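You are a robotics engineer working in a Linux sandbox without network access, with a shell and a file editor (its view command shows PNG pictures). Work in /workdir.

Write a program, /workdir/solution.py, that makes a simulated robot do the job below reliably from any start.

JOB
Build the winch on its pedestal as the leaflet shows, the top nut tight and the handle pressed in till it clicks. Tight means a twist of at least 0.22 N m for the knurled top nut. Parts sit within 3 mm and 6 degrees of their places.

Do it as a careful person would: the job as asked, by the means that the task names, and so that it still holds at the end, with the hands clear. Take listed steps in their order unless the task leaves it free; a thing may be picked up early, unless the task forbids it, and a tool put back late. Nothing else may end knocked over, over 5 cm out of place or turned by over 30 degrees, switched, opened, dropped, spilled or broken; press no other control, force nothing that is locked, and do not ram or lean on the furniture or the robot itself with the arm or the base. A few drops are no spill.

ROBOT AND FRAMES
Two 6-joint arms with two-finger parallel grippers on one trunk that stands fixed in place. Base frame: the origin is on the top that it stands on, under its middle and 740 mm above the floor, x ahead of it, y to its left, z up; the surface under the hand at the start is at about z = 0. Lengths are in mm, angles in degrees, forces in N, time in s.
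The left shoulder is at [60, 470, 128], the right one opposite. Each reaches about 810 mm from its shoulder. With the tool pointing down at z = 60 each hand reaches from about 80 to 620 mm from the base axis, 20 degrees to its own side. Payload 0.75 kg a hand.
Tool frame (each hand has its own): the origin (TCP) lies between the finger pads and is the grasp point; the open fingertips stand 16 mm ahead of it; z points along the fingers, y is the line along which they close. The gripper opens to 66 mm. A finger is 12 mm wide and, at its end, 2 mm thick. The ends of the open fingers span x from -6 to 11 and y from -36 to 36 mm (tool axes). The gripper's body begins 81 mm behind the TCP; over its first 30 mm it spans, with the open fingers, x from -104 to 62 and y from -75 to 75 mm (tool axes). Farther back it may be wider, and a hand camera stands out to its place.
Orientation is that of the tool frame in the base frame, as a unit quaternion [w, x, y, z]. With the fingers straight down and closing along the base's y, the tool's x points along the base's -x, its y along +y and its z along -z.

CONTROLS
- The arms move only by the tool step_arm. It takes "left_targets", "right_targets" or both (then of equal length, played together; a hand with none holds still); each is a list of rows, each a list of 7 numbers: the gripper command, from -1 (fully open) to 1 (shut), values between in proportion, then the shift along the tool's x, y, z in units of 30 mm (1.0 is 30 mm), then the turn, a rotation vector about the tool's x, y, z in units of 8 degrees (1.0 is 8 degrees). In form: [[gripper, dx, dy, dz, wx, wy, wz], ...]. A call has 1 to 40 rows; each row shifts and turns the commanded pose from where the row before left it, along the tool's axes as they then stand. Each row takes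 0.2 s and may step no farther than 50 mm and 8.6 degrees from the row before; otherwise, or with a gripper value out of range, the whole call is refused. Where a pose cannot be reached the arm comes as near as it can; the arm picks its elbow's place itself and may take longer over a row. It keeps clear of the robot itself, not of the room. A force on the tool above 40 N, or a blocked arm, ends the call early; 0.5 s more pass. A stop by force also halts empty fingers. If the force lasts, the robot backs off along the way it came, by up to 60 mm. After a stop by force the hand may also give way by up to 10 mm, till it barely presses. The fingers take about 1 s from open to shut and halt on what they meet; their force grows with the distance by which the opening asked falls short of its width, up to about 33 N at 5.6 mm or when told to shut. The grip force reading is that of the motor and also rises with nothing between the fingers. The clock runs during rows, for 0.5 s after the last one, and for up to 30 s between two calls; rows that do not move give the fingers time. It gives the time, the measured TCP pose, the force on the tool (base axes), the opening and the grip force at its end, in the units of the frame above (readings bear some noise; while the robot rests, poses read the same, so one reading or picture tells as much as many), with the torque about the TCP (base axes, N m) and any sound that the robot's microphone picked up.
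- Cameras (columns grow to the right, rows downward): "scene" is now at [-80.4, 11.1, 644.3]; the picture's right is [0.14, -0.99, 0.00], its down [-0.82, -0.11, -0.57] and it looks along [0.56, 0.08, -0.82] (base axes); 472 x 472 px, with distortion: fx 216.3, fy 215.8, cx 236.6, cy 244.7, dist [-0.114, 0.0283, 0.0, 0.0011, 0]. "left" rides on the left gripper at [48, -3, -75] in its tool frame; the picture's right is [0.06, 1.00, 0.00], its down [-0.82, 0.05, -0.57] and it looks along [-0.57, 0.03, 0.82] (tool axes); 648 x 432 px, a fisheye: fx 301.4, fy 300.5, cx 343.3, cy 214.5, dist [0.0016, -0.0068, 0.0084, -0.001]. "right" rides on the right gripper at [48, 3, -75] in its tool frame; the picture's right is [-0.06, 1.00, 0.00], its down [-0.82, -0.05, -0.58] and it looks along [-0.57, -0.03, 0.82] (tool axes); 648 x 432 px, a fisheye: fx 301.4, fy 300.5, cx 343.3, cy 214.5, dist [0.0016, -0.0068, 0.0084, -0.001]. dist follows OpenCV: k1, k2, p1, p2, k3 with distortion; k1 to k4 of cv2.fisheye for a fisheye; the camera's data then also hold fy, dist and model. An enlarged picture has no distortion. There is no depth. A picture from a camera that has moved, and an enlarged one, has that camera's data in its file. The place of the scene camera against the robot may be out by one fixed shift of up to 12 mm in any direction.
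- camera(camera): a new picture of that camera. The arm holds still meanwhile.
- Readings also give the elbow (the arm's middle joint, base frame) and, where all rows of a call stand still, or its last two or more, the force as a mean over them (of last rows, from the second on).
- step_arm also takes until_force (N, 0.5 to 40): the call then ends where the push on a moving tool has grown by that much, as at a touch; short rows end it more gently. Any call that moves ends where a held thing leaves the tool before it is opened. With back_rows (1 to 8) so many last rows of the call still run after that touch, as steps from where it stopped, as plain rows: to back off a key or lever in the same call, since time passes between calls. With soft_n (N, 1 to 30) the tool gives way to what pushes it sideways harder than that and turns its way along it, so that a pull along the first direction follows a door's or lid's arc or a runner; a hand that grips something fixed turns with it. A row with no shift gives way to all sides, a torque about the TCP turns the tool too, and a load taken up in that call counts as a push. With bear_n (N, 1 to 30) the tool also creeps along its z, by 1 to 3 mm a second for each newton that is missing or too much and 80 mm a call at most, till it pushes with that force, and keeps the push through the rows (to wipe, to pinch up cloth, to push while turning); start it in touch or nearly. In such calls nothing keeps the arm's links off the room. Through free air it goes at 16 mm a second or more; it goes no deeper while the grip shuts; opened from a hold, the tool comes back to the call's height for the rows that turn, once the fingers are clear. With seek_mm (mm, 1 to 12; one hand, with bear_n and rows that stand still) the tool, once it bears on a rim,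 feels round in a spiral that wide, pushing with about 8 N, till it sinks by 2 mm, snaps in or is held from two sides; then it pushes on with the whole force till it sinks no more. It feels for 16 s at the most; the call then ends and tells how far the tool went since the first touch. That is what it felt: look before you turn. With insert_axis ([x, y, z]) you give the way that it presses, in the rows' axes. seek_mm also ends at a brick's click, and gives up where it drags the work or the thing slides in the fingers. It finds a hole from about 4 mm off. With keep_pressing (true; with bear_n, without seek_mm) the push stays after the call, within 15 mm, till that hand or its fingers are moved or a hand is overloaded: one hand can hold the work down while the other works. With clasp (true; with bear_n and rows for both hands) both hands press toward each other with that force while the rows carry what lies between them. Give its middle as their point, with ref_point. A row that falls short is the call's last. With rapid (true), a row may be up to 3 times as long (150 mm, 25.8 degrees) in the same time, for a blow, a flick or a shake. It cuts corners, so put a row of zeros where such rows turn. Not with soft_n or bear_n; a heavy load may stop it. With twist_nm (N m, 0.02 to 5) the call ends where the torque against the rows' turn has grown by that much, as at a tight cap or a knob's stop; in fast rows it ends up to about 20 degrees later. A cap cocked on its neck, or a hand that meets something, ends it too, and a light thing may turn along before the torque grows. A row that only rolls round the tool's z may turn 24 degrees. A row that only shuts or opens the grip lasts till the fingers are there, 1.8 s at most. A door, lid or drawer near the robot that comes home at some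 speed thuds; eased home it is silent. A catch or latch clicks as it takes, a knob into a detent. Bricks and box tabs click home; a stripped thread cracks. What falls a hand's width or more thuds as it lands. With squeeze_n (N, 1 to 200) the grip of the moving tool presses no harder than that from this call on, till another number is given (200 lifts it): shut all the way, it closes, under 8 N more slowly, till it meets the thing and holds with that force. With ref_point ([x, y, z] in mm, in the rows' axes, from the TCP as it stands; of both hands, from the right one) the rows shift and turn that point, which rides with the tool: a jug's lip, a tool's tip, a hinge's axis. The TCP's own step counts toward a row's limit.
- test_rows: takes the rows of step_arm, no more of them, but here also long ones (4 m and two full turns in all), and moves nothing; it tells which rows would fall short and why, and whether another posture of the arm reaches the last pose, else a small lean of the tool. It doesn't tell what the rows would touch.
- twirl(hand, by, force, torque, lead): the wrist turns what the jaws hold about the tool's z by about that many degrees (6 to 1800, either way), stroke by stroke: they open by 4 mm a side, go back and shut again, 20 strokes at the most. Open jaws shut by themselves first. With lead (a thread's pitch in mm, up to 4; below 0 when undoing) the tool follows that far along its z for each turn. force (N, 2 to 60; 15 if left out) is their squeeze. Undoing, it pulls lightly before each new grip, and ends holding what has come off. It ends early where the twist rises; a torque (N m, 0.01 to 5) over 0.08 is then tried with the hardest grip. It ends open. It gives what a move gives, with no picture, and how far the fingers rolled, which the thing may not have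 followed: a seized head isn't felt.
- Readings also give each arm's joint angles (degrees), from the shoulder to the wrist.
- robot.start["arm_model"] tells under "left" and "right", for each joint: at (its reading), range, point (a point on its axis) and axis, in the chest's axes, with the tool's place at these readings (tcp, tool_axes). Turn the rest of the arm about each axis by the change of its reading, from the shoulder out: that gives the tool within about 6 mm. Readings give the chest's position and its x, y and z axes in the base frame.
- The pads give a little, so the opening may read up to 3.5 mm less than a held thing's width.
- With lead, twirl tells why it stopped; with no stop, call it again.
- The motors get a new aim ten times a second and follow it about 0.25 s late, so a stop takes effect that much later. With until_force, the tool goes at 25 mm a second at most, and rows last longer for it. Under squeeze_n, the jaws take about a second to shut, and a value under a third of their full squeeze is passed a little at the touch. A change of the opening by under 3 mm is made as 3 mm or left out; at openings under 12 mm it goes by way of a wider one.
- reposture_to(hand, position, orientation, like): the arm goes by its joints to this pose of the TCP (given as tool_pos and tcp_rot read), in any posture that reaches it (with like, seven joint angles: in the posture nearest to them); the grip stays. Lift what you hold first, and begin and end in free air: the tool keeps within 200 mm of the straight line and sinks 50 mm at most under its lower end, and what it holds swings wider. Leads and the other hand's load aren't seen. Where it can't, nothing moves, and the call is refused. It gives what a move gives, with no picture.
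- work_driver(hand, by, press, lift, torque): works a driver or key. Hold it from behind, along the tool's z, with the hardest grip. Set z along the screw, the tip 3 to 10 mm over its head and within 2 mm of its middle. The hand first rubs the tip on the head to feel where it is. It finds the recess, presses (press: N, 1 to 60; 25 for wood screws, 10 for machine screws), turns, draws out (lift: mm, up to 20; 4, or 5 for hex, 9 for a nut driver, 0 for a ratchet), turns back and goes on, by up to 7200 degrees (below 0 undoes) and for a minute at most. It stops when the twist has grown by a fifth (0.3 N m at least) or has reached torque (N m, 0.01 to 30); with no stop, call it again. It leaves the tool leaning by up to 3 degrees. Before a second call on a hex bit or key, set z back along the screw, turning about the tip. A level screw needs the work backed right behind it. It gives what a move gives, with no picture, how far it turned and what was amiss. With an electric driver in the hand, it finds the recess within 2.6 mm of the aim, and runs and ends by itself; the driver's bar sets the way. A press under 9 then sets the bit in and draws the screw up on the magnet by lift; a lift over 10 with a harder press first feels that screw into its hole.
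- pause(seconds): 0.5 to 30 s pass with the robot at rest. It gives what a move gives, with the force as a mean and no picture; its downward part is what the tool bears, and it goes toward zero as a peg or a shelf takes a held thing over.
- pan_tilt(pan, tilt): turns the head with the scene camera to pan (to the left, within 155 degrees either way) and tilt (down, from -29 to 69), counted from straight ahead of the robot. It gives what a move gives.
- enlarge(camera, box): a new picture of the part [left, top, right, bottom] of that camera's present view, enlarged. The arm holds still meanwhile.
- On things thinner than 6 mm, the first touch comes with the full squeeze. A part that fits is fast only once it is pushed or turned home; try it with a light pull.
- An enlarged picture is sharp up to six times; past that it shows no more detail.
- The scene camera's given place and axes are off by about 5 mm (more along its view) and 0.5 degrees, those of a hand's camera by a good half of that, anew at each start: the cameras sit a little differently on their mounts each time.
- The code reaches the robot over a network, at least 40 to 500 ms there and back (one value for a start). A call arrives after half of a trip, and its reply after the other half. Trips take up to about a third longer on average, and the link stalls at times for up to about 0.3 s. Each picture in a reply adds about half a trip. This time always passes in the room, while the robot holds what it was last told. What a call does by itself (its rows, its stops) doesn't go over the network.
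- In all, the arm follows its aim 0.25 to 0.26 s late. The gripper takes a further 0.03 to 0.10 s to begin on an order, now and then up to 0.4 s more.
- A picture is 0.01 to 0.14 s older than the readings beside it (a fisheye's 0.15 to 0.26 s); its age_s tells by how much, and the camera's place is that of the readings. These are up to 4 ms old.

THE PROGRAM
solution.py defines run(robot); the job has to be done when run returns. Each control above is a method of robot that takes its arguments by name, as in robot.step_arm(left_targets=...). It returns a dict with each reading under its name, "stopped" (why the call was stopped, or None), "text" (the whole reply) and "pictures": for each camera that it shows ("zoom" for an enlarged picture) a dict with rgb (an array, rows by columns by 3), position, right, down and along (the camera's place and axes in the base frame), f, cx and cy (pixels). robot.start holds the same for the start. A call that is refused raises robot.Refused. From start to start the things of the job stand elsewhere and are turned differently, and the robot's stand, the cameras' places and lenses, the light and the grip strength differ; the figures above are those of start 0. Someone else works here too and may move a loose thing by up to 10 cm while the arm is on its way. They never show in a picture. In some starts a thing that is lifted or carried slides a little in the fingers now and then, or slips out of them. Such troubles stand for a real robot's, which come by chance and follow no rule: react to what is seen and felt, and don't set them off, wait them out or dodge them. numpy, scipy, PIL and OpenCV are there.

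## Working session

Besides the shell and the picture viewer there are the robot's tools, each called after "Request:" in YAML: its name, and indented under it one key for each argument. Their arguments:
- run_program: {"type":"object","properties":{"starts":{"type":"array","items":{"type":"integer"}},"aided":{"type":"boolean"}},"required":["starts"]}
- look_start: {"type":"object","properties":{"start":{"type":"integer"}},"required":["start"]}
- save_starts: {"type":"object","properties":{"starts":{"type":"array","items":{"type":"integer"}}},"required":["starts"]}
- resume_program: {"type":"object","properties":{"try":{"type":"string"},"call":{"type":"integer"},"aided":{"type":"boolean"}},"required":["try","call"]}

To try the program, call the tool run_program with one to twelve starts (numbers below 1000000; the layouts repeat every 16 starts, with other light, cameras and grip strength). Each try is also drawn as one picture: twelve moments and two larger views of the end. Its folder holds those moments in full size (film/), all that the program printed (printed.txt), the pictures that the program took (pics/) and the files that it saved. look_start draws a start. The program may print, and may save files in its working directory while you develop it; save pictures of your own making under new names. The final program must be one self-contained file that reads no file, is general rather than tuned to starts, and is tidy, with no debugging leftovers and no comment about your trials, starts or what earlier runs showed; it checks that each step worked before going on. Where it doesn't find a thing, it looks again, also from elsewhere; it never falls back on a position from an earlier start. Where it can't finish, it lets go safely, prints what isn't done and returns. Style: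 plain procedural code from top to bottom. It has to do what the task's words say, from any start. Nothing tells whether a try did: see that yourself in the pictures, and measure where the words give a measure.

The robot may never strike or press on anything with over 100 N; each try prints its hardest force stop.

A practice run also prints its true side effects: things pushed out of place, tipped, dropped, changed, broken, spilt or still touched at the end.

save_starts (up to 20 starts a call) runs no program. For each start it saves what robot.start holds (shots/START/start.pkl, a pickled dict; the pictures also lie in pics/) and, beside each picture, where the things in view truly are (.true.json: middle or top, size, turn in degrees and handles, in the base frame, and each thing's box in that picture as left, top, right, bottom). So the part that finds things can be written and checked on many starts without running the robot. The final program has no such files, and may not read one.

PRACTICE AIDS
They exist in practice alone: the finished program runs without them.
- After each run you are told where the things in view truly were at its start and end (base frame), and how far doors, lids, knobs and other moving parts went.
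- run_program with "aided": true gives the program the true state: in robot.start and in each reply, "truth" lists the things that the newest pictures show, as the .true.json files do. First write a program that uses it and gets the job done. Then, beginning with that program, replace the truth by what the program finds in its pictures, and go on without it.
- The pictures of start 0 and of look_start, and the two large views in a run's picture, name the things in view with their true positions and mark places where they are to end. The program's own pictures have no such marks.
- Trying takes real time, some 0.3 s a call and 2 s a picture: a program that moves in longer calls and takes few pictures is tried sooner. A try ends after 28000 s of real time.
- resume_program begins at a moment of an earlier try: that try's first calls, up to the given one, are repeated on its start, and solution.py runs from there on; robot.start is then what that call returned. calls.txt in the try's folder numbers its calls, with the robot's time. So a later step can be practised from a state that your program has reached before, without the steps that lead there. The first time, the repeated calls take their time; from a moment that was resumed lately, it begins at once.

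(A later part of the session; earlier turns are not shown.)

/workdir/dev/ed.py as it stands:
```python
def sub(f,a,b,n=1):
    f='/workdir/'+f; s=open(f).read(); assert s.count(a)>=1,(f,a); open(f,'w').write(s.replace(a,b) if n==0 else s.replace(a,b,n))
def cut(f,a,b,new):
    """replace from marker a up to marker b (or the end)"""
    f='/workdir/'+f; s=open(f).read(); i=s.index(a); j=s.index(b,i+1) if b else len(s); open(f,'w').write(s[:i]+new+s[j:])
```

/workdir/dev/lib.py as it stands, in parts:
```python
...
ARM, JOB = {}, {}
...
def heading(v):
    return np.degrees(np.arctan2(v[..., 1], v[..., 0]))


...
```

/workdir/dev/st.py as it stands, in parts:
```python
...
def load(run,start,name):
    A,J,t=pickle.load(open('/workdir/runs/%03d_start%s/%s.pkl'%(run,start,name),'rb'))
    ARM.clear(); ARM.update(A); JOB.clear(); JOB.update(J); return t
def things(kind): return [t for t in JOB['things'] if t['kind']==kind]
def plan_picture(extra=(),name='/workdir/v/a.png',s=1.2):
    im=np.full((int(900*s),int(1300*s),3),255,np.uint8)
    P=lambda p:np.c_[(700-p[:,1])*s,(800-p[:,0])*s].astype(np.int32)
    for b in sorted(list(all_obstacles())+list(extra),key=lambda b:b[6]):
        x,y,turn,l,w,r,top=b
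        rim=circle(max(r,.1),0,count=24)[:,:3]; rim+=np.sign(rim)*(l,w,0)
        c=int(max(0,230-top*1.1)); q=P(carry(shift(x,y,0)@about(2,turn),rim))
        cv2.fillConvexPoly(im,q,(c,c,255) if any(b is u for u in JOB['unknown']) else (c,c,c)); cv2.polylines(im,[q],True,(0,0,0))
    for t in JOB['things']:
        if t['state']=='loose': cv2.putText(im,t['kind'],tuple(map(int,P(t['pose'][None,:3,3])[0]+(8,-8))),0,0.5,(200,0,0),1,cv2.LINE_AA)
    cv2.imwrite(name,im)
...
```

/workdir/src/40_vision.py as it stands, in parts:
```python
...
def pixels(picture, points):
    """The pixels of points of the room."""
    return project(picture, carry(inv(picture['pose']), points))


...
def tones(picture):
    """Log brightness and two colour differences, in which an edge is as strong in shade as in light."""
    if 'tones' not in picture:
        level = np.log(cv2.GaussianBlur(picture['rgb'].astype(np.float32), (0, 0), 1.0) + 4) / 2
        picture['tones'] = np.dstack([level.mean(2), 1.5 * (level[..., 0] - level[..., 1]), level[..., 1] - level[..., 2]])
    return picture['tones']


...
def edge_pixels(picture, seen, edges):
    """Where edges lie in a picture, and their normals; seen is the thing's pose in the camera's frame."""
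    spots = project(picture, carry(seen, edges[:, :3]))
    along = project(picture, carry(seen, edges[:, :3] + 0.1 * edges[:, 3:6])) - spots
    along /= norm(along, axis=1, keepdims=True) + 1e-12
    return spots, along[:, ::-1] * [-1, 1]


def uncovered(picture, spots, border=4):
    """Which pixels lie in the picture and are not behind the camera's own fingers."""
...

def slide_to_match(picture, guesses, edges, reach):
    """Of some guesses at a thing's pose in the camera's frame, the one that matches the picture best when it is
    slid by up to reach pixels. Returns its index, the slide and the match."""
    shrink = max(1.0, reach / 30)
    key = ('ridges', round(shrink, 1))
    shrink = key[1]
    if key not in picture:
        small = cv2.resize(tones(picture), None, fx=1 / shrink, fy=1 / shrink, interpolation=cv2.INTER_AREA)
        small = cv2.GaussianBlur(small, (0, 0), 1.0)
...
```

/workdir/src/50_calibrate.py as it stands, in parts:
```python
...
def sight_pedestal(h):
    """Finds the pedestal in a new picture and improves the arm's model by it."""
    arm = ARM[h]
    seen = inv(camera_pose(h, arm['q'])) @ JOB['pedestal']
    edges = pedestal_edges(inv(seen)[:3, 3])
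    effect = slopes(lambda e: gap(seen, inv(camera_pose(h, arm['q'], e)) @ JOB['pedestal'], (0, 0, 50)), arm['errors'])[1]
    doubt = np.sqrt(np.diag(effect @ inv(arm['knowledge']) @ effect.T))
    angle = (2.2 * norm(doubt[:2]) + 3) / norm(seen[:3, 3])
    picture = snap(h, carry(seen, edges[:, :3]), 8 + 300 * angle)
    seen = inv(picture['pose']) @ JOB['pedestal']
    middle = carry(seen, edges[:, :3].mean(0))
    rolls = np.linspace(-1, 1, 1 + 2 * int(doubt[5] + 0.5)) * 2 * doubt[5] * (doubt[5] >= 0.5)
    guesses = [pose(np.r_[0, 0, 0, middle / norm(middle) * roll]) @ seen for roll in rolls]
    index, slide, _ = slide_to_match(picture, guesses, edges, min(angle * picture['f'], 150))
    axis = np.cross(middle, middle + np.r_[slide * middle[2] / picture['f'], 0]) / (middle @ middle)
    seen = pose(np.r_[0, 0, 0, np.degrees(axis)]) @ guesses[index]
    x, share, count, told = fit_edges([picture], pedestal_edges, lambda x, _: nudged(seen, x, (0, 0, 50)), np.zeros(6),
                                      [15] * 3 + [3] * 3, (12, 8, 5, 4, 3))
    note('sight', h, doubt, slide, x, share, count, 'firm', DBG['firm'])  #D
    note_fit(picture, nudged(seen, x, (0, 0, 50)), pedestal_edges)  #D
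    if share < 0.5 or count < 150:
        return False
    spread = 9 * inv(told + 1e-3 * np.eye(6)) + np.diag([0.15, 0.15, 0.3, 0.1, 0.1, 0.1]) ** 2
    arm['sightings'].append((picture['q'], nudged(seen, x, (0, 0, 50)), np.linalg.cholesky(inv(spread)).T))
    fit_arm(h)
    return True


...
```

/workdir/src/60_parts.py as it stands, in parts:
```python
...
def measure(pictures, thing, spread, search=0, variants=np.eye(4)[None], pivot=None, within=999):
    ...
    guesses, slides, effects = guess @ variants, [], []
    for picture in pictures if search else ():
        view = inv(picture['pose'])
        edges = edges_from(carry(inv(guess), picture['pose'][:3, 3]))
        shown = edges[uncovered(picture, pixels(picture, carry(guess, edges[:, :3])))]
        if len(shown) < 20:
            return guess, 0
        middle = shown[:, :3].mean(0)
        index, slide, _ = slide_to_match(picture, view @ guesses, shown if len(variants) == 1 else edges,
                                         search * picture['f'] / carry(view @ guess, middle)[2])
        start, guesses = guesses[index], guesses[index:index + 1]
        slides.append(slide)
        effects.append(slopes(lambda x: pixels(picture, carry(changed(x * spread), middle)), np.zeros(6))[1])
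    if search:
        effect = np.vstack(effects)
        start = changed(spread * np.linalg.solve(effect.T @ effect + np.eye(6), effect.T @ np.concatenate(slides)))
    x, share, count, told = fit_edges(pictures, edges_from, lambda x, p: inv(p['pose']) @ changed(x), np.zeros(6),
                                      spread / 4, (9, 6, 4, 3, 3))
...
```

Request:
run_program:
  starts: [16,17,18,19,22,25,26,31]
  aided: true

```text
start 16: the program ran to its end; ended at 1580 s after 1137 calls; force stops 0; side effects: st spacer on the floor; st drum is still touched; st bearing was dropped, not set down; st drum was dropped, not set down; st bearing was dropped, not set down; st spindle was dropped, not set down; picture: runs/043_start16/film.png
truly, at the start (base frame, mm): gear pin middle [648.0, -153.0, 15.0], turned 21.0 degrees; gear middle [524.0, 147.0, 6.0], turned 44.0 degrees; gear pin middle [369.0, -113.0, 15.0], turned 104.0 degrees; gear middle [314.0, -210.0, 6.0], turned 86.0 degrees; pawl middle [565.0, -144.0, 7.0], turned -152.0 degrees; pawl middle [433.0, -264.0, 7.0], turned 112.0 degrees; pawl middle [327.0, -155.0, 7.0], turned 128.0 degrees; pawl middle [283.0, -126.0, 7.0], turned -9.0 degrees; drum washer middle [495.0, -204.0, 15.0], turned -90.0 degrees; roller cage middle [386.0, -222.0, 12.0], turned -104.0 degrees; roller cage middle [632.0, -267.0, 12.0], turned -73.0 degrees; spacer middle [305.0, -289.0, 5.0], turned -46.0 degrees; drum middle [402.0, 284.0, 50.0], turned -89.0 degrees; deep jaw middle [340.0, 459.0, 17.0], turned 14.0 degrees; stripper ring middle [502.0, 48.0, 5.0], turned -38.0 degrees; flat jaw middle [272.0, 290.0, 8.0], turned 169.0 degrees
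truly, at the end (base frame, mm): gear middle [389.0, -28.0, 6.0], turned 165.0 degrees; gear pin middle [380.0, 135.0, 40.0], turned 79.0 degrees; gear middle [317.0, -207.0, 6.0], turned 88.0 degrees; pawl middle [412.0, -158.0, 7.0], turned -53.0 degrees; pawl middle [326.0, -156.0, 7.0], turned 129.0 degrees; pawl middle [292.0, -119.0, 3.0], turned -5.0 degrees; drum washer middle [497.0, -202.0, 15.0], turned -89.0 degrees; roller cage middle [379.0, -54.0, 18.0], turned -63.0 degrees; roller cage middle [546.0, 46.0, 16.0], turned 15.0 degrees; spacer middle [424.0, -1294.0, -719.0], turned 91.0 degrees; drum middle [237.0, 361.0, 52.0], turned -121.0 degrees; deep jaw middle [338.0, 459.0, 17.0], turned 10.0 degrees; stripper ring middle [500.0, 33.0, 5.0], turned -30.0 degrees; flat jaw middle [297.0, 359.0, 8.0], turned -153.0 degrees; feeder arm middle [255.0, 57.0, 5.0], turned 96.0 degrees; spindle middle [449.0, 193.0, 11.0], turned -90.0 degrees
K 0 drops 19

start 17: the program ran to its end; ended at 1430 s after 1016 calls; force stops 0; side effects: st gear was dropped, not set down; st nut was dropped, not set down; st arm was dropped, not set down; st bearing was dropped, not set down; picture: runs/043_start17/film.png
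truly, at the start (base frame, mm): gear pin middle [287.0, -99.0, 15.0], turned -4.0 degrees; gear middle [435.0, -32.0, 6.0], turned -163.0 degrees; gear pin middle [470.0, 75.0, 15.0], turned 6.0 degrees; gear middle [123.0, -144.0, 6.0], turned -110.0 degrees; pawl middle [481.0, 21.0, 7.0], turned -35.0 degrees; pawl middle [314.0, 170.0, 7.0], turned -18.0 degrees; pawl middle [362.0, -252.0, 7.0], turned 115.0 degrees; pawl middle [507.0, -26.0, 7.0], turned 158.0 degrees; drum washer middle [445.0, -254.0, 15.0], turned -90.0 degrees; roller cage middle [216.0, -61.0, 12.0], turned -11.0 degrees; roller cage middle [542.0, -284.0, 12.0], turned 161.0 degrees; spacer middle [357.0, -87.0, 5.0], turned 86.0 degrees; drum middle [350.0, 270.0, 50.0], turned -14.0 degrees; deep jaw middle [378.0, 467.0, 17.0], turned -54.0 degrees; stripper ring middle [130.0, 343.0, 5.0], turned 147.0 degrees; flat jaw middle [164.0, 25.0, 8.0], turned 94.0 degrees
truly, at the end (base frame, mm): gear pin middle [341.0, -60.0, 4.0], turned 64.0 degrees; gear middle [443.0, -20.0, 6.0], turned -161.0 degrees; gear pin middle [442.0, 83.0, 4.0], turned 82.0 degrees; gear middle [245.0, -65.0, 6.0], turned -69.0 degrees; pawl middle [496.0, -119.0, 3.0], turned 6.0 degrees; pawl middle [292.0, 203.0, 7.0], turned -34.0 degrees; pawl middle [328.0, -119.0, 3.0], turned 33.0 degrees; pawl middle [499.0, -43.0, 3.0], turned -176.0 degrees; drum washer middle [292.0, -77.0, 3.0], turned 77.0 degrees; roller cage middle [312.0, -206.0, 21.0], turned 122.0 degrees; roller cage middle [328.0, 48.0, 190.0], turned -152.0 degrees; spacer middle [349.0, -96.0, 5.0], turned 83.0 degrees; drum middle [333.0, 390.0, 50.0], turned 14.0 degrees; deep jaw middle [395.0, 532.0, 17.0], turned -59.0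 degrees; stripper ring middle [286.0, 208.0, 5.0], turned -93.0 degrees; flat jaw middle [159.0, 23.0, 8.0], turned 67.0 degrees
K 0 drops 19

start 18: the program ran to its end; ended at 1543 s after 1091 calls; force stops 0; side effects: st drum is still touched; st drum was dropped, not set down; st nut was dropped, not set down; st handle was dropped, not set down; st jaw low was dropped, not set down; st bearing was dropped, not set down; picture: runs/043_start18/film.png
truly, at the start (base frame, mm): gear pin middle [319.0, -367.0, 15.0], turned 167.0 degrees; gear middle [540.0, -288.0, 6.0], turned -173.0 degrees; gear pin middle [545.0, 47.0, 15.0], turned -89.0 degrees; gear middle [507.0, -121.0, 6.0], turned -17.0 degrees; pawl middle [272.0, -248.0, 7.0], turned 91.0 degrees; pawl middle [344.0, -246.0, 7.0], turned 6.0 degrees; pawl middle [334.0, -152.0, 7.0], turned -161.0 degrees; pawl middle [250.0, -204.0, 7.0], turned -159.0 degrees; drum washer middle [445.0, -354.0, 15.0], turned -90.0 degrees; roller cage middle [441.0, 31.0, 12.0], turned -104.0 degrees; roller cage middle [139.0, -280.0, 12.0], turned -128.0 degrees; spacer middle [267.0, -442.0, 5.0], turned -159.0 degrees; drum middle [299.0, 147.0, 50.0], turned 152.0 degrees; deep jaw middle [610.0, 273.0, 17.0], turned 4.0 degrees; stripper ring middle [88.0, 103.0, 5.0], turned 174.0 degrees; flat jaw middle [146.0, 311.0, 8.0], turned 63.0 degrees
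truly, at the end (base frame, mm): gear pin middle [355.0, -187.0, 4.0], turned 74.0 degrees; gear middle [541.0, -288.0, 6.0], turned -171.0 degrees; gear pin middle [545.0, 70.0, 4.0], turned -16.0 degrees; gear middle [329.0, -16.0, 43.0], turned -41.0 degrees; pawl middle [272.0, -249.0, 7.0], turned 91.0 degrees; pawl middle [309.0, -318.0, 7.0], turned 50.0 degrees; pawl middle [310.0, -146.0, 3.0], turned -90.0 degrees; pawl middle [250.0, -202.0, 7.0], turned -160.0 degrees; drum washer middle [438.0, -315.0, 18.0], turned -66.0 degrees; roller cage middle [556.0, -137.0, 20.0], turned 99.0 degrees; roller cage middle [166.0, -128.0, 12.0], turned -23.0 degrees; spacer middle [363.0, -345.0, 5.0], turned -143.0 degrees; drum middle [444.0, 486.0, 51.0], turned 85.0 degrees; deep jaw middle [501.0, -26.0, 17.0], turned 154.0 degrees; stripper ring middle [233.0, -16.0, 16.0], turned -75.0 degrees; flat jaw middle [77.0, -180.0, 8.0], turned -116.0 degrees
K 0 drops 19

start 19: the program ran to its end; ended at 1875 s after 1164 calls; force stops 0; side effects: none; picture: runs/043_start19/film.png
truly, at the start (base frame, mm): gear pin middle [280.0, -337.0, 15.0], turned -103.0 degrees; gear middle [194.0, -27.0, 6.0], turned 163.0 degrees; gear pin middle [297.0, -362.0, 15.0], turned 86.0 degrees; gear middle [112.0, -277.0, 6.0], turned -21.0 degrees; pawl middle [434.0, -148.0, 7.0], turned -93.0 degrees; pawl middle [313.0, -212.0, 7.0], turned -157.0 degrees; pawl middle [273.0, 43.0, 7.0], turned -75.0 degrees; pawl middle [184.0, -225.0, 7.0], turned 0.0 degrees; drum washer middle [495.0, -304.0, 15.0], turned -90.0 degrees; roller cage middle [505.0, -23.0, 12.0], turned 98.0 degrees; roller cage middle [275.0, -147.0, 12.0], turned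 178.0 degrees; spacer middle [541.0, -396.0, 5.0], turned -115.0 degrees; drum middle [399.0, 168.0, 50.0], turned -88.0 degrees; deep jaw middle [408.0, 297.0, 17.0], turned -95.0 degrees; stripper ring middle [137.0, 46.0, 5.0], turned 179.0 degrees; flat jaw middle [161.0, 338.0, 8.0], turned -104.0 degrees
truly, at the end (base frame, mm): pawl middle [409.0, 22.0, 40.0], turned 141.0 degrees; pawl middle [182.0, -229.0, 7.0], turned 0.0 degrees; roller cage middle [380.0, 0.0, 103.0], turned 105.0 degrees; drum middle [379.0, 0.0, 76.0], turned -91.0 degrees; deep jaw middle [524.0, 57.0, 17.0], turned 162.0 degrees; stripper ring middle [376.0, -1.0, 130.0], turned -153.0 degrees; flat jaw middle [188.0, 304.0, 8.0], turned -98.0 degrees; feeder arm middle [380.0, -395.0, 5.0], turned -85.0 degrees; spindle middle [495.0, -145.0, 65.0], turned -85.0 degrees; knurled top nut middle [281.0, 117.0, 6.0], turned 137.0 degrees; lock-in handle middle [430.0, 277.0, 16.0], turned 88.0 degrees
K 11 drops 9

start 22: the program ran to its end; ended at 1662 s after 1040 calls; force stops 0; side effects: none; picture: runs/043_start22/film.png
truly, at the start (base frame, mm): gear pin middle [289.0, -93.0, 15.0], turned 40.0 degrees; gear middle [240.0, -108.0, 6.0], turned 94.0 degrees; gear pin middle [510.0, 130.0, 15.0], turned -6.0 degrees; gear middle [340.0, -94.0, 6.0], turned 117.0 degrees; pawl middle [319.0, -156.0, 7.0], turned 18.0 degrees; pawl middle [282.0, -179.0, 7.0], turned 131.0 degrees; pawl middle [523.0, 15.0, 7.0], turned -71.0 degrees; pawl middle [257.0, -252.0, 7.0], turned 123.0 degrees; drum washer middle [445.0, -254.0, 15.0], turned -90.0 degrees; roller cage middle [406.0, -344.0, 12.0], turned -40.0 degrees; roller cage middle [287.0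, -313.0, 12.0], turned 178.0 degrees; spacer middle [538.0, -236.0, 5.0], turned -57.0 degrees; drum middle [306.0, 270.0, 50.0], turned -84.0 degrees; deep jaw middle [286.0, 465.0, 17.0], turned 90.0 degrees; stripper ring middle [146.0, 36.0, 5.0], turned 35.0 degrees; flat jaw middle [111.0, 274.0, 8.0], turned 126.0 degrees
truly, at the end (base frame, mm): gear pin middle [330.0, 15.0, 40.0], turned 123.0 degrees; gear middle [330.0, 15.0, 43.0], turned -67.0 degrees; gear pin middle [330.0, 85.0, 40.0], turned -33.0 degrees; gear middle [330.0, 86.0, 43.0], turned 69.0 degrees; pawl middle [198.0, -184.0, 7.0], turned 40.0 degrees; pawl middle [301.0, 28.0, 40.0], turned -39.0 degrees; pawl middle [523.0, 16.0, 7.0], turned -70.0 degrees; pawl middle [360.0, 72.0, 40.0], turned 141.0 degrees; drum washer middle [330.0, 50.0, 55.0], turned 17.0 degrees; roller cage middle [330.0, 50.0, 103.0], turned -72.0 degrees; roller cage middle [330.0, 50.0, 69.0], turned -135.0 degrees; drum middle [330.0, 50.0, 76.0], turned -93.0 degrees; deep jaw middle [284.0, 466.0, 17.0], turned 89.0 degrees; stripper ring middle [146.0, 36.0, 5.0], turned 35.0 degrees; flat jaw middle [-110.0, 227.0, 8.0], turned -92.0 degrees; feeder arm middle [171.0, -229.0, 5.0], turned 52.0 degrees
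K 11 drops 7

start 25: the program ran to its end; ended at 1538 s after 989 calls; force stops 0; side effects: st spindle was dropped, not set down; st gear was dropped, not set down; st jaw low was dropped, not set down; st nut was dropped, not set down; st bearing was dropped, not set down; picture: runs/043_start25/film.png
truly, at the start (base frame, mm): gear pin middle [150.0, -329.0, 15.0], turned 145.0 degrees; gear middle [293.0, -71.0, 6.0], turned -67.0 degrees; gear pin middle [236.0, -2.0, 15.0], turned -79.0 degrees; gear middle [88.0, 50.0, 6.0], turned 179.0 degrees; pawl middle [144.0, 47.0, 7.0], turned -3.0 degrees; pawl middle [389.0, 99.0, 7.0], turned -1.0 degrees; pawl middle [175.0, -183.0, 7.0], turned 47.0 degrees; pawl middle [94.0, -111.0, 7.0], turned -178.0 degrees; drum washer middle [395.0, -204.0, 15.0], turned -90.0 degrees; roller cage middle [-2.0, 175.0, 12.0], turned 152.0 degrees; roller cage middle [141.0, 205.0, 12.0], turned -90.0 degrees; spacer middle [202.0, -241.0, 5.0], turned -47.0 degrees; drum middle [299.0, 341.0, 50.0], turned 116.0 degrees; deep jaw middle [376.0, 565.0, 17.0], turned -50.0 degrees; stripper ring middle [147.0, 283.0, 5.0], turned -96.0 degrees; flat jaw middle [18.0, 276.0, 8.0], turned -14.0 degrees
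truly, at the end (base frame, mm): gear pin middle [169.0, -283.0, 4.0], turned 126.0 degrees; gear middle [307.0, -39.0, 6.0], turned -28.0 degrees; gear pin middle [113.0, 257.0, 4.0], turned 172.0 degrees; gear middle [115.0, 58.0, 6.0], turned 171.0 degrees; pawl middle [144.0, 47.0, 7.0], turned -3.0 degrees; pawl middle [389.0, 104.0, 7.0], turned -1.0 degrees; pawl middle [218.0, 24.0, 23.0], turned 1.0 degrees; pawl middle [93.0, -110.0, 7.0], turned -179.0 degrees; drum washer middle [279.0, 100.0, 181.0], turned -92.0 degrees; roller cage middle [-3.0, 175.0, 12.0], turned 154.0 degrees; roller cage middle [195.0, 285.0, 20.0], turned -171.0 degrees; spacer middle [382.0, -263.0, 5.0], turned -102.0 degrees; drum middle [277.0, 405.0, 50.0], turned 72.0 degrees; deep jaw middle [404.0, 276.0, 19.0], turned -85.0 degrees; stripper ring middle [80.0, 275.0, 5.0], turned -98.0 degrees; flat jaw middle [51.0, 207.0, 8.0], turned -20.0 degrees
K 0 drops 18

start 26: the program ran to its end; ended at 1404 s after 1005 calls; force stops 1, the hardest at 48 N; side effects: none; picture: runs/043_start26/film.png
truly, at the start (base frame, mm): gear pin middle [574.0, 21.0, 15.0], turned 56.0 degrees; gear middle [103.0, -134.0, 6.0], turned -62.0 degrees; gear pin middle [502.0, 87.0, 15.0], turned 28.0 degrees; gear middle [201.0, -220.0, 6.0], turned -155.0 degrees; pawl middle [173.0, -144.0, 7.0], turned 62.0 degrees; pawl middle [541.0, 12.0, 7.0], turned 121.0 degrees; pawl middle [243.0, -102.0, 7.0], turned -163.0 degrees; pawl middle [267.0, -152.0, 7.0], turned -20.0 degrees; drum washer middle [495.0, -204.0, 15.0], turned -90.0 degrees; roller cage middle [397.0, -34.0, 12.0], turned 75.0 degrees; roller cage middle [286.0, -40.0, 12.0], turned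 -14.0 degrees; spacer middle [659.0, -142.0, 5.0], turned -147.0 degrees; drum middle [373.0, 320.0, 50.0], turned -158.0 degrees; deep jaw middle [383.0, 465.0, 17.0], turned -83.0 degrees; stripper ring middle [137.0, 95.0, 5.0], turned 26.0 degrees; flat jaw middle [183.0, 249.0, 8.0], turned -114.0 degrees
truly, at the end (base frame, mm): gear pin middle [427.0, 33.0, 24.0], turned -114.0 degrees; gear middle [289.0, -9.0, 6.0], turned 24.0 degrees; gear pin middle [484.0, 98.0, 4.0], turned 37.0 degrees; gear middle [205.0, -227.0, 6.0], turned -160.0 degrees; pawl middle [182.0, -161.0, 3.0], turned 54.0 degrees; pawl middle [563.0, -14.0, 7.0], turned -41.0 degrees; pawl middle [223.0, -104.0, 3.0], turned -99.0 degrees; pawl middle [268.0, -153.0, 7.0], turned -20.0 degrees; drum washer middle [496.0, -201.0, 15.0], turned -90.0 degrees; roller cage middle [399.0, -37.0, 12.0], turned 74.0 degrees; roller cage middle [284.0, -85.0, 12.0], turned -21.0 degrees; spacer middle [658.0, -136.0, 21.0], turned -112.0 degrees; drum middle [261.0, 344.0, 49.0], turned -171.0 degrees; deep jaw middle [419.0, 241.0, 17.0], turned -45.0 degrees; stripper ring middle [135.0, 95.0, 5.0], turned 24.0 degrees; flat jaw middle [292.0, 252.0, 8.0], turned -50.0 degrees
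K 0 drops 18

start 31: the program ran to its end; ended at 1722 s after 1102 calls; force stops 1, the hardest at 40 N; side effects: st stripper on the floor; picture: runs/043_start31/film.png
truly, at the start (base frame, mm): gear pin middle [539.0, 72.0, 15.0], turned -13.0 degrees; gear middle [495.0, 12.0, 6.0], turned -112.0 degrees; gear pin middle [552.0, -175.0, 15.0], turned -176.0 degrees; gear middle [262.0, -164.0, 6.0], turned -155.0 degrees; pawl middle [318.0, -145.0, 7.0], turned -52.0 degrees; pawl middle [263.0, 67.0, 7.0], turned -36.0 degrees; pawl middle [169.0, -198.0, 7.0], turned 99.0 degrees; pawl middle [510.0, -56.0, 7.0], turned 167.0 degrees; drum washer middle [495.0, -304.0, 15.0], turned -90.0 degrees; roller cage middle [476.0, -399.0, 12.0], turned -129.0 degrees; roller cage middle [215.0, -423.0, 12.0], turned -155.0 degrees; spacer middle [235.0, -47.0, 5.0], turned 64.0 degrees; drum middle [353.0, 197.0, 50.0], turned -94.0 degrees; deep jaw middle [407.0, 324.0, 17.0], turned -82.0 degrees; stripper ring middle [134.0, 13.0, 5.0], turned 82.0 degrees; flat jaw middle [174.0, 305.0, 8.0], turned -120.0 degrees
truly, at the end (base frame, mm): gear pin middle [546.0, 70.0, 15.0], turned -15.0 degrees; gear middle [390.0, -98.0, 15.0], turned 139.0 degrees; gear middle [354.0, -138.0, 6.0], turned -158.0 degrees; pawl middle [317.0, -146.0, 7.0], turned -58.0 degrees; pawl middle [538.0, 59.0, 3.0], turned 54.0 degrees; pawl middle [170.0, -190.0, 7.0], turned 103.0 degrees; drum washer middle [441.0, -121.0, 6.0], turned -126.0 degrees; roller cage middle [380.0, -3.0, 190.0], turned -12.0 degrees; roller cage middle [289.0, -378.0, 12.0], turned -153.0 degrees; spacer middle [170.0, -86.0, 5.0], turned 36.0 degrees; drum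 middle [353.0, 204.0, 50.0], turned -99.0 degrees; deep jaw middle [407.0, 326.0, 17.0], turned -83.0 degrees; stripper ring middle [-246.0, 814.0, -712.0], turned -92.0 degrees; flat jaw middle [213.0, 11.0, 8.0], turned 172.0 degrees; feeder arm middle [151.0, -96.0, 14.0], turned 51.0 degrees; spindle middle [601.0, -49.0, 11.0], turned -175.0 degrees
K 0 drops 19
```

```bash
cd /workdir
cat > /tmp/a.py <<'E'
import glob,pickle,numpy as np,re,collections
R=[]
for f in sorted(glob.glob('/workdir/runs/043_start*/log.txt')):
    n=int(re.search(r'start(\d+)',f)[1]); d=None
    for l in open(f):
        if 'DROPPED' in l: d=l
        if 'FELL' in l:
            k=re.search(r'FELL (.*?) (\(|None)',l)[1]
            a=[float(x) for x in re.search(r'DROPPED .*?\[(.*?)\]',d)[1].split()]
            m=re.search(r'array\(\[(.*?)\]\), ([-\d.]+)',l)
            if not m: R.append((k,n,'gone h%d'%a[2])); continue
            b=[float(x) for x in m[1].split(',')]; t=float(m[2])
            far=np.hypot(a[0]-b[0],a[1]-b[1])
            R.append((k,n,'h%d>%s%s%s'%(a[2],'z%d'%b[2],' t%d'%t if t>2 else '',(' far%d'%far if far>60 else '')+(' PLATE' if abs(b[0])<80 and abs(b[1])<85 else ''))))
D=collections.defaultdict(list)
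for k,n,s in R: D[k].append('%d:%s'%(n,s))
for k in D: print(k,' | '.join(D[k]))
E
python /tmp/a.py; grep -h "PLAN cage" runs/0{38,39,40,42}_*/log.txt | grep -o "'release': [0-9.]*" | sort | uniq -c; grep -h "TROUBLE" runs/043*/log.txt | cut -c1-150
```

```text
pin 16:h57>z40 PLATE | 16:h18>z15 | 17:h54>z4 t90 | 17:h76>z4 t90 | 18:h68>z4 t90 | 18:h61>z4 t90 | 25:h330>z4 t90 | 25:h66>z4 t90 | 26:h82>z4 t90 far84 | 26:h114>z24 t90 PLATE | 31:h143>z15 | 31:h155>z4 t90
gear 16:h111>z6 | 16:h66>z6 far84 | 17:h197>z15 t52 far69 | 17:h127>z6 | 18:h63>z43 PLATE | 18:h25>z6 | 25:h179>z6 | 25:h52>z6 | 26:h212>z6 t180 far64 | 26:h69>z6 | 31:h207>z6 | 31:h74>z15 t132 far71
pawl 16:h137>z7 | 16:h66>z7 t180 | 16:h137>z3 t90 | 16:h131>z3 t90 | 17:h170>z7 | 17:h67>z3 t90 | 17:h134>z3 t90 far146 | 17:h20>z3 t90 | 18:h11>z7 | 18:h141>z7 far71 | 18:h89>z3 t90 | 19:h23>z7 | 19:h139>z7 | 22:h135>z7 | 22:h18>z7 | 25:h113>z7 | 25:h54>z23 t90 PLATE | 25:h133>z7 | 26:h218>z3 t90 | 26:h66>z3 t90 far60 | 26:h139>z7 | 26:h104>z7 t180 | 31:h61>z3 t90 far135 | 31:h22>z7 | 31:h86>z7 | 31:h77>z3 t90
washer 16:h139>z15 | 17:h179>z3 far123 | 18:h181>z18 t29 | 25:h207>z181 t22 PLATE | 26:h207>z15 | 31:h253>z6 t171 far128
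cage 16:h233>z15 t172 far108 | 16:h173>z16 t13 far70 | 17:h205>z190 t16 PLATE | 17:h196>z21 t90 far269 | 18:h191>z12 far94 | 18:h234>z20 t90 far167 | 25:h26>z12 | 25:h213>z20 t90 far175 | 26:h19>z12 far115 | 31:h205>z190 t17 PLATE | 31:h22>z12 far90
spacer 16:h212>z-719 t90 far1383 | 17:h182>z5 | 18:h104>z5 far62 | 25:h257>z10 t15 far368 | 26:h189>z21 t90 | 31:h223>z5 t180 far165
deep jaw 16:h161>z17 | 17:h22>z17 | 18:h213>z17 | 19:h276>z17 t180 far133 | 22:h27>z17 | 25:h196>z19 t3 | 26:h205>z36 t31 far166 | 31:h19>z17
flat jaw 16:h23>z8 | 17:h232>z8 t180 far85 | 18:h204>z8 far287 | 19:h128>z8 | 22:h224>z8 t180 far457 | 25:h179>z8 | 26:h235>z8 far176 | 31:h231>z8 t180 far159
feeder 16:gone h263 | 17:gone h171 | 18:gone h22 | 19:gone h23 | 25:gone h129 | 26:gone h113 | 31:gone h62
nut 16:gone h202 | 17:gone h222 | 18:gone h189 | 19:gone h176 | 22:gone h159 | 25:gone h217 | 26:gone h90 | 31:gone h181
spindle 16:gone h226 | 17:gone h55 | 18:gone h61 | 19:gone h174 | 22:gone h226 | 25:gone h214 | 26:gone h198 | 31:gone h132
handle 16:gone h245 | 18:gone h221 | 19:gone h38 | 22:gone h49 | 31:gone h214
drum 16:h202>z52 t104 far302 | 17:h25>z50 far115 | 18:h149>z51 t108 far363 | 25:h25>z50 far64 | 26:h97>z49 t109
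ring 17:h224>z5 far110 | 18:h207>z16 t152 far106 | 19:h208>z130 PLATE | 25:h186>z12 t163 far86 | 26:h27>z5 | 31:h220>z-712 t90 far1017
     34 'release': 2.0
[ 559  475 p167] TROUBLE the pawl is not where it was
[ 340  372 p87] TROUBLE the pin slipped out
[ 378  392 p101] TROUBLE the pin is not under the hand
[ 396  399 p103] TROUBLE the pin is not where it was
[ 243  332 p81] TROUBLE the handle is not where it was
[1302  829 p211] TROUBLE the fingers do not get round the ring
[1478 1062 p509] TROUBLE the fingers did not shut well on the handle
[ 772  584 p235] TROUBLE the cage is not where it was
[1350  987 p508] TROUBLE the fingers did not shut well on the handle
[1715 1160 p581] TROUBLE the fingers do not get round the drum
```

```bash
cd /workdir; cat > /tmp/a.py <<'E'
import glob,re,pickle,os,numpy as np
for f in sorted(glob.glob('/workdir/runs/0*_start*/log.txt')):
    g=None;n=0;out=[]
    for l in open(f):
        if not l.startswith('['): continue
        t=int(l[1:].split()[0])
        if 'gripped' in l: g=t;n+=1
        if 'slipped out' in l and g is not None and 'TROUBLE' in l:
            p=os.path.dirname(f)+'/trouble%d.pkl'%t; z=''
            if os.path.exists(p):
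                J=pickle.load(open(p,'rb'))[1]; z=[int(x['pose'][2,3]) for x in J['things'] if x['state']=='lost']
            out.append('%s grip#%d +%ds z%s'%(l.split('the ')[1].split(' slipped')[0],n,t-g,z))
    if n>=8: print(f[14:-8],n,out,end=' ;; ')
E
python /tmp/a.py; python - <<'E'
import pickle
d=pickle.load(open('/workdir/runs/043_start17/drop06.pkl','rb')) if 0 else None
E
```

```text
020_start2 14 [] ;; 038_start2 39 ['spindle grip#35 +2s z[56]'] ;; 038_start3 37 [] ;; 039_start1 14 ['pawl grip#7 +6s z[26]'] ;; 040_start0 16 ['pawl grip#14 +1s z[22]'] ;; 040_start10 16 ['washer grip#7 +4s z[125]'] ;; 040_start11 10 ['washer grip#10 +5s z[213]'] ;; 040_start4 34 ['gear grip#4 +15s z[285]', 'gear grip#5 +2s z[26]'] ;; 040_start6 37 [] ;; 040_start7 30 [] ;; 040_start8 15 [] ;; 040_start9 36 [] ;; 042_start20 44 [] ;; 042_start21 17 [] ;; 042_start23 34 ['handle grip#34 +99s z[179]'] ;; 042_start24 38 ['ring grip#21 +2s z[23]'] ;; 042_start27 39 [] ;; 042_start28 35 [] ;; 042_start29 17 ['pawl grip#12 +6s z[124]'] ;; 042_start30 17 [] ;; 043_start16 19 [] ;; 043_start17 19 [] ;; 043_start18 19 [] ;; 043_start19 21 ['pin grip#2 +4s z[70]'] ;; 043_start22 19 [] ;; 043_start25 19 [] ;; 043_start26 19 [] ;; 043_start31 19 [] ;; 
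```

```bash
cd /workdir; cat > dev/dr.py <<'E'
exec(open('/workdir/dev/st.py').read())
def drop(n,k,run=43):
    d=pickle.load(open('/workdir/runs/%03d_start%d/drop%02d.pkl'%(run,n,k),'rb'))
    ARM.clear(); ARM.update(d['ARM']); JOB.clear(); JOB.update(d['JOB']); d['thing']=JOB['things'][d['index']]
    return d
def all_drops(run=43):
    return [(int(re.search(r'start(\d+)',f)[1]),int(f[-6:-4])) for f in sorted(glob.glob('/workdir/runs/%03d_start*/drop*.pkl'%run))]
def montage(ims,cols=5,size=280,name='/workdir/v/a.png'):
    out=np.zeros((-(-len(ims)//cols)*size,cols*size,3),np.uint8)
    for i,(im,tag) in enumerate(ims):
        im=cv2.resize((255*(im/255.)**.75).astype(np.uint8)[:,:,::-1].copy(),(size,size),interpolation=cv2.INTER_AREA)
        cv2.putText(im,tag,(3,14),0,0.5,(0,255,255),1,cv2.LINE_AA); out[i//cols*size:(i//cols+1)*size,i%cols*size:(i%cols+1)*size]=im
    cv2.imwrite(name,out)
E
cat > /tmp/a.py <<'E'
exec(open('/workdir/dev/dr.py').read())
ims=[]
for n,k in all_drops():
    d=drop(n,k); T=d['truth']
    if T and d['close'] and (d['thing']['kind'] in('deep jaw','flat jaw','drum','cage','washer','ring','gear','spacer') and (T['tilt']>10 or T['centre'][2]>100) and not(d['thing']['kind'] in('gear','spacer') and T['tilt']>175)): ims.append((d['close'][-1]['rgb'],'%d/%d %s t%d'%(n,k,d['thing']['kind'],T['tilt'])))
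print(len(ims)); montage(ims[:30],6,235)
E
python /tmp/a.py
```

```text
24
```

View /workdir/v/a.png

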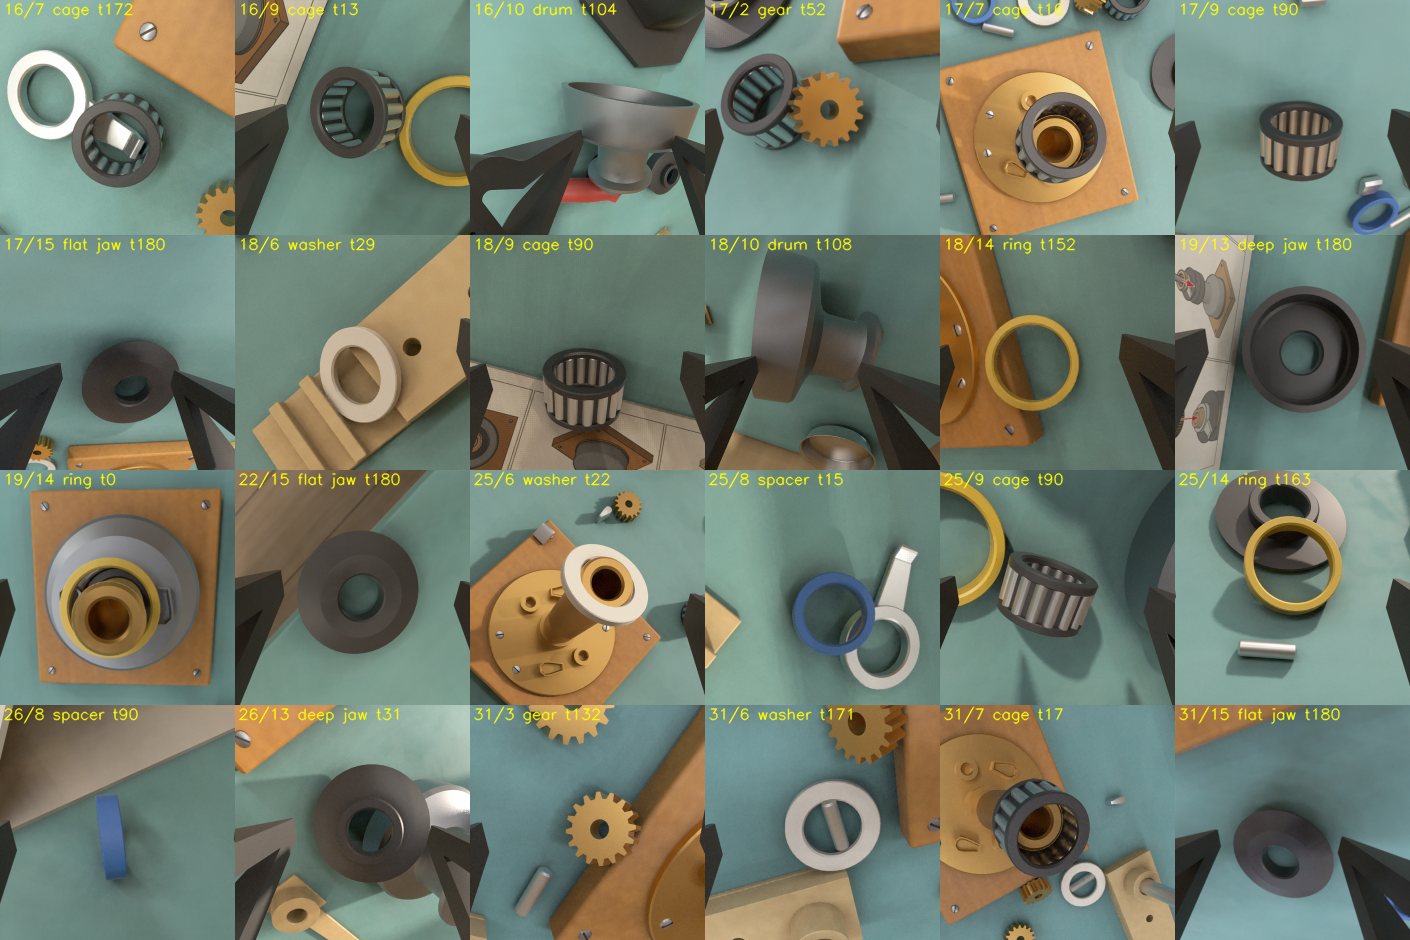

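```bash
cd /workdir; python - <<'E'
import sys; sys.path.insert(0,'dev')
from ed import *
cut('src/40_vision.py','def slide_to_match(',None,'''def ridges_of(picture, shrink):
    """How much each pixel of a shrunken picture stands out as an edge, for eight directions."""
    if shrink not in picture:
        small = cv2.resize(tones(picture), None, fx=1 / shrink, fy=1 / shrink, interpolation=cv2.INTER_AREA)
        small = cv2.GaussianBlur(small, (0, 0), 1.0)
        free = uncovered(picture, (np.dstack(np.meshgrid(*map(np.arange, small.shape[1::-1]))) + 0.5) * shrink)
        gx, gy = cv2.Sobel(small, -1, 1, 0) / 8, cv2.Sobel(small, -1, 0, 1) / 8
        picture[shrink] = []
        for a in np.arange(8) * np.pi / 8:
            ridge = norm(gx * np.float32(np.cos(a)) + gy * np.float32(np.sin(a)), axis=2)
            ridge /= ridge + 0.02
            picture[shrink].append(np.pad((ridge - cv2.GaussianBlur(ridge, (0, 0), 6)) * free, 70))
    return picture[shrink]


def match_map(picture, seen, edges, reach):
    """How well a thing's edges, at this pose in the camera's frame, match a picture when they are slid by up to reach
    pixels: a square map of the slides, and how many pixels its cells are wide."""
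    shrink = round(max(1.0, reach / 30), 1)
    ridges, r = ridges_of(picture, shrink), int(reach / shrink) + 1
    spots, normals = edge_pixels(picture, seen, edges)
    match = np.zeros((2 * r + 1, 2 * r + 1), np.float32)
    corners = np.round((spots + 0.5) / shrink - 0.5).astype(int) + 70 - r
    for (u, v), k in zip(corners, np.round(heading(normals) / 22.5).astype(int) % 8):
        if 0 <= u < ridges[k].shape[1] - 2 * r and 0 <= v < ridges[k].shape[0] - 2 * r:
            match += ridges[k][v:v + 2 * r + 1, u:u + 2 * r + 1]
    return match / max(len(edges), 1), shrink


def slide_to_match(picture, guesses, edges, reach):
    """Of some guesses at a thing's pose in the camera's frame, the one that matches the picture best when it is
    slid by up to reach pixels. Returns its index and the slide."""
    maps, shrinks = zip(*[match_map(picture, seen, edges, reach) for seen in guesses])
    index, v, u = np.unravel_index(np.argmax(maps), np.shape(maps))
    return index, (np.array([u, v]) - len(maps[0]) // 2) * shrinks[0]


''')
import re
for f in ('src/50_calibrate.py','src/55_pedestal.py','src/60_parts.py'):
    s=open(f).read(); s=s.replace('index, slide, _ = slide_to_match','index, slide = slide_to_match'); open(f,'w').write(s)
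sub('src/60_parts.py','''shown if len(variants) == 1 else edges,
                                         search''','''shown if len(variants) == 1 else edges,
                                      search''')
E
python build.py; cat > /tmp/a.py <<'E'
import glob,re,collections,numpy as np
D=collections.defaultdict(list)
for f in glob.glob('/workdir/runs/043_start*/log.txt'):
    for l in open(f):
        m=re.search(r'\] measure (.*?) \[.*\] ([\d.]+) (\d+) firm ([\d.]+) (\S+) (\S+) (\S+)',l)
        if m and 'sightings_of' not in l:
            who=[w for w in m.groups()[4:] if w not in('refined','examine')][0]
            D[m[1],who].append((float(m[2]),float(m[4])))
        m=re.search(r'\] (sight|fingers|pedestal) .* ([\d.]+)( \d+)? firm ([\d.]+)',l)
        if m and m[1]=='fingers': D[m[1],''].append((float(m[2]),float(m[4])))
        m=re.search(r'\] (sight|pedestal) .* ([\d.]+) \d+ firm ([\d.]+)',l)
        if m: D[m[1],''].append((float(m[2]),float(m[3])))
for k in sorted(D):
    a=np.array(D[k]); a=a[a[:,0]>0.4] if k[0]!='handle' else a[a[:,0]>0.6]
    if len(a): print(k,len(D[k]),len(a),'old min/med %.2f %.2f  firm min/10/med %.2f %.2f %.2f'%(a[:,0].min(),np.median(a[:,0]),a[:,1].min(),np.percentile(a[:,1],10),np.median(a[:,1])))
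E
python /tmp/a.py
```

```text
2245 lines
('cage', 'check_hold') 5 5 old min/med 0.84 0.89  firm min/10/med 0.83 0.84 0.89
('cage', 'grasp') 15 15 old min/med 0.72 0.83  firm min/10/med 0.68 0.73 0.80
('cage', 'inspect') 4 4 old min/med 0.72 0.80  firm min/10/med 0.68 0.71 0.80
('cage', 'look_closely') 17 15 old min/med 0.67 0.82  firm min/10/med 0.62 0.67 0.80
('cage', 'spot') 4 4 old min/med 0.60 0.68  firm min/10/med 0.58 0.59 0.68
('deep jaw', 'grasp') 8 8 old min/med 0.80 0.89  firm min/10/med 0.80 0.80 0.82
('deep jaw', 'look_closely') 8 8 old min/med 0.77 0.87  firm min/10/med 0.76 0.77 0.81
('drum', 'check_hold') 2 2 old min/med 0.60 0.69  firm min/10/med 0.55 0.57 0.64
('drum', 'grasp') 8 8 old min/med 0.56 0.66  firm min/10/med 0.52 0.55 0.61
('drum', 'inspect') 2 2 old min/med 0.66 0.74  firm min/10/med 0.65 0.67 0.73
('drum', 'look_closely') 8 8 old min/med 0.61 0.73  firm min/10/med 0.55 0.61 0.70
('drum', 'spot') 2 2 old min/med 0.58 0.60  firm min/10/med 0.50 0.50 0.52
('feeder', 'grasp') 7 7 old min/med 0.70 0.78  firm min/10/med 0.63 0.69 0.77
('feeder', 'look_closely') 8 8 old min/med 0.71 0.76  firm min/10/med 0.71 0.72 0.74
('fingers', '') 16 16 old min/med 0.77 0.93  firm min/10/med 0.77 0.85 0.93
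('flat jaw', 'grasp') 8 8 old min/med 0.89 0.92  firm min/10/med 0.83 0.84 0.90
('flat jaw', 'look_closely') 8 8 old min/med 0.87 0.93  firm min/10/med 0.82 0.87 0.92
('gear', 'check_hold') 5 5 old min/med 0.68 0.72  firm min/10/med 0.68 0.69 0.72
('gear', 'grasp') 16 16 old min/med 0.65 0.74  firm min/10/med 0.65 0.67 0.74
('gear', 'inspect') 4 4 old min/med 0.56 0.67  firm min/10/med 0.55 0.57 0.66
('gear', 'look_closely') 16 16 old min/med 0.62 0.75  firm min/10/med 0.62 0.66 0.75
('handle', 'grasp') 7 5 old min/med 0.66 0.78  firm min/10/med 0.61 0.63 0.78
('handle', 'look_closely') 500 64 old min/med 0.61 0.67  firm min/10/med 0.55 0.61 0.66
('nut', 'grasp') 8 8 old min/med 0.63 0.86  firm min/10/med 0.63 0.72 0.85
('nut', 'look_closely') 8 8 old min/med 0.76 0.84  firm min/10/med 0.76 0.77 0.82
('pawl', 'check_hold') 5 5 old min/med 0.88 0.89  firm min/10/med 0.88 0.88 0.89
('pawl', 'grasp') 31 31 old min/med 0.68 0.82  firm min/10/med 0.66 0.72 0.76
('pawl', 'inspect') 4 4 old min/med 0.48 0.84  firm min/10/med 0.45 0.55 0.83
('pawl', 'look_closely') 33 31 old min/med 0.43 0.80  firm min/10/med 0.40 0.74 0.78
('pedestal', '') 9 8 old min/med 0.81 0.85  firm min/10/med 0.79 0.80 0.85
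('pedestal', 'sight_seat') 23 23 old min/med 0.43 0.63  firm min/10/med 0.41 0.45 0.60
('pin', 'check_hold') 5 5 old min/med 0.71 0.85  firm min/10/med 0.69 0.73 0.85
('pin', 'grasp') 18 17 old min/med 0.71 0.88  firm min/10/med 0.71 0.77 0.88
('pin', 'inspect') 4 4 old min/med 0.77 0.83  firm min/10/med 0.75 0.77 0.82
('pin', 'look_closely') 20 18 old min/med 0.55 0.87  firm min/10/med 0.53 0.71 0.87
('ring', 'grasp') 7 7 old min/med 0.78 0.87  firm min/10/med 0.76 0.81 0.87
('ring', 'look_closely') 8 8 old min/med 0.52 0.81  firm min/10/med 0.17 0.58 0.81
('sight', '') 177 177 old min/med 0.44 0.77  firm min/10/med 0.23 0.67 0.74
('spacer', 'check_hold') 2 2 old min/med 0.90 0.91  firm min/10/med 0.89 0.89 0.90
('spacer', 'grasp') 8 8 old min/med 0.90 0.94  firm min/10/med 0.89 0.90 0.93
('spacer', 'inspect') 2 2 old min/med 0.91 0.91  firm min/10/med 0.91 0.91 0.91
('spacer', 'look_closely') 8 8 old min/med 0.86 0.91  firm min/10/med 0.86 0.86 0.89
('spindle', 'grasp') 8 8 old min/med 0.57 0.66  firm min/10/med 0.54 0.58 0.64
('spindle', 'look_closely') 8 8 old min/med 0.56 0.71  firm min/10/med 0.54 0.59 0.70
('washer', 'check_hold') 2 2 old min/med 0.91 0.93  firm min/10/med 0.91 0.91 0.92
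('washer', 'grasp') 8 8 old min/med 0.82 0.85  firm min/10/med 0.80 0.81 0.85
('washer', 'inspect') 2 2 old min/med 0.82 0.86  firm min/10/med 0.81 0.82 0.85
('washer', 'look_closely') 8 8 old min/med 0.66 0.70  firm min/10/med 0.66 0.66 0.70
```

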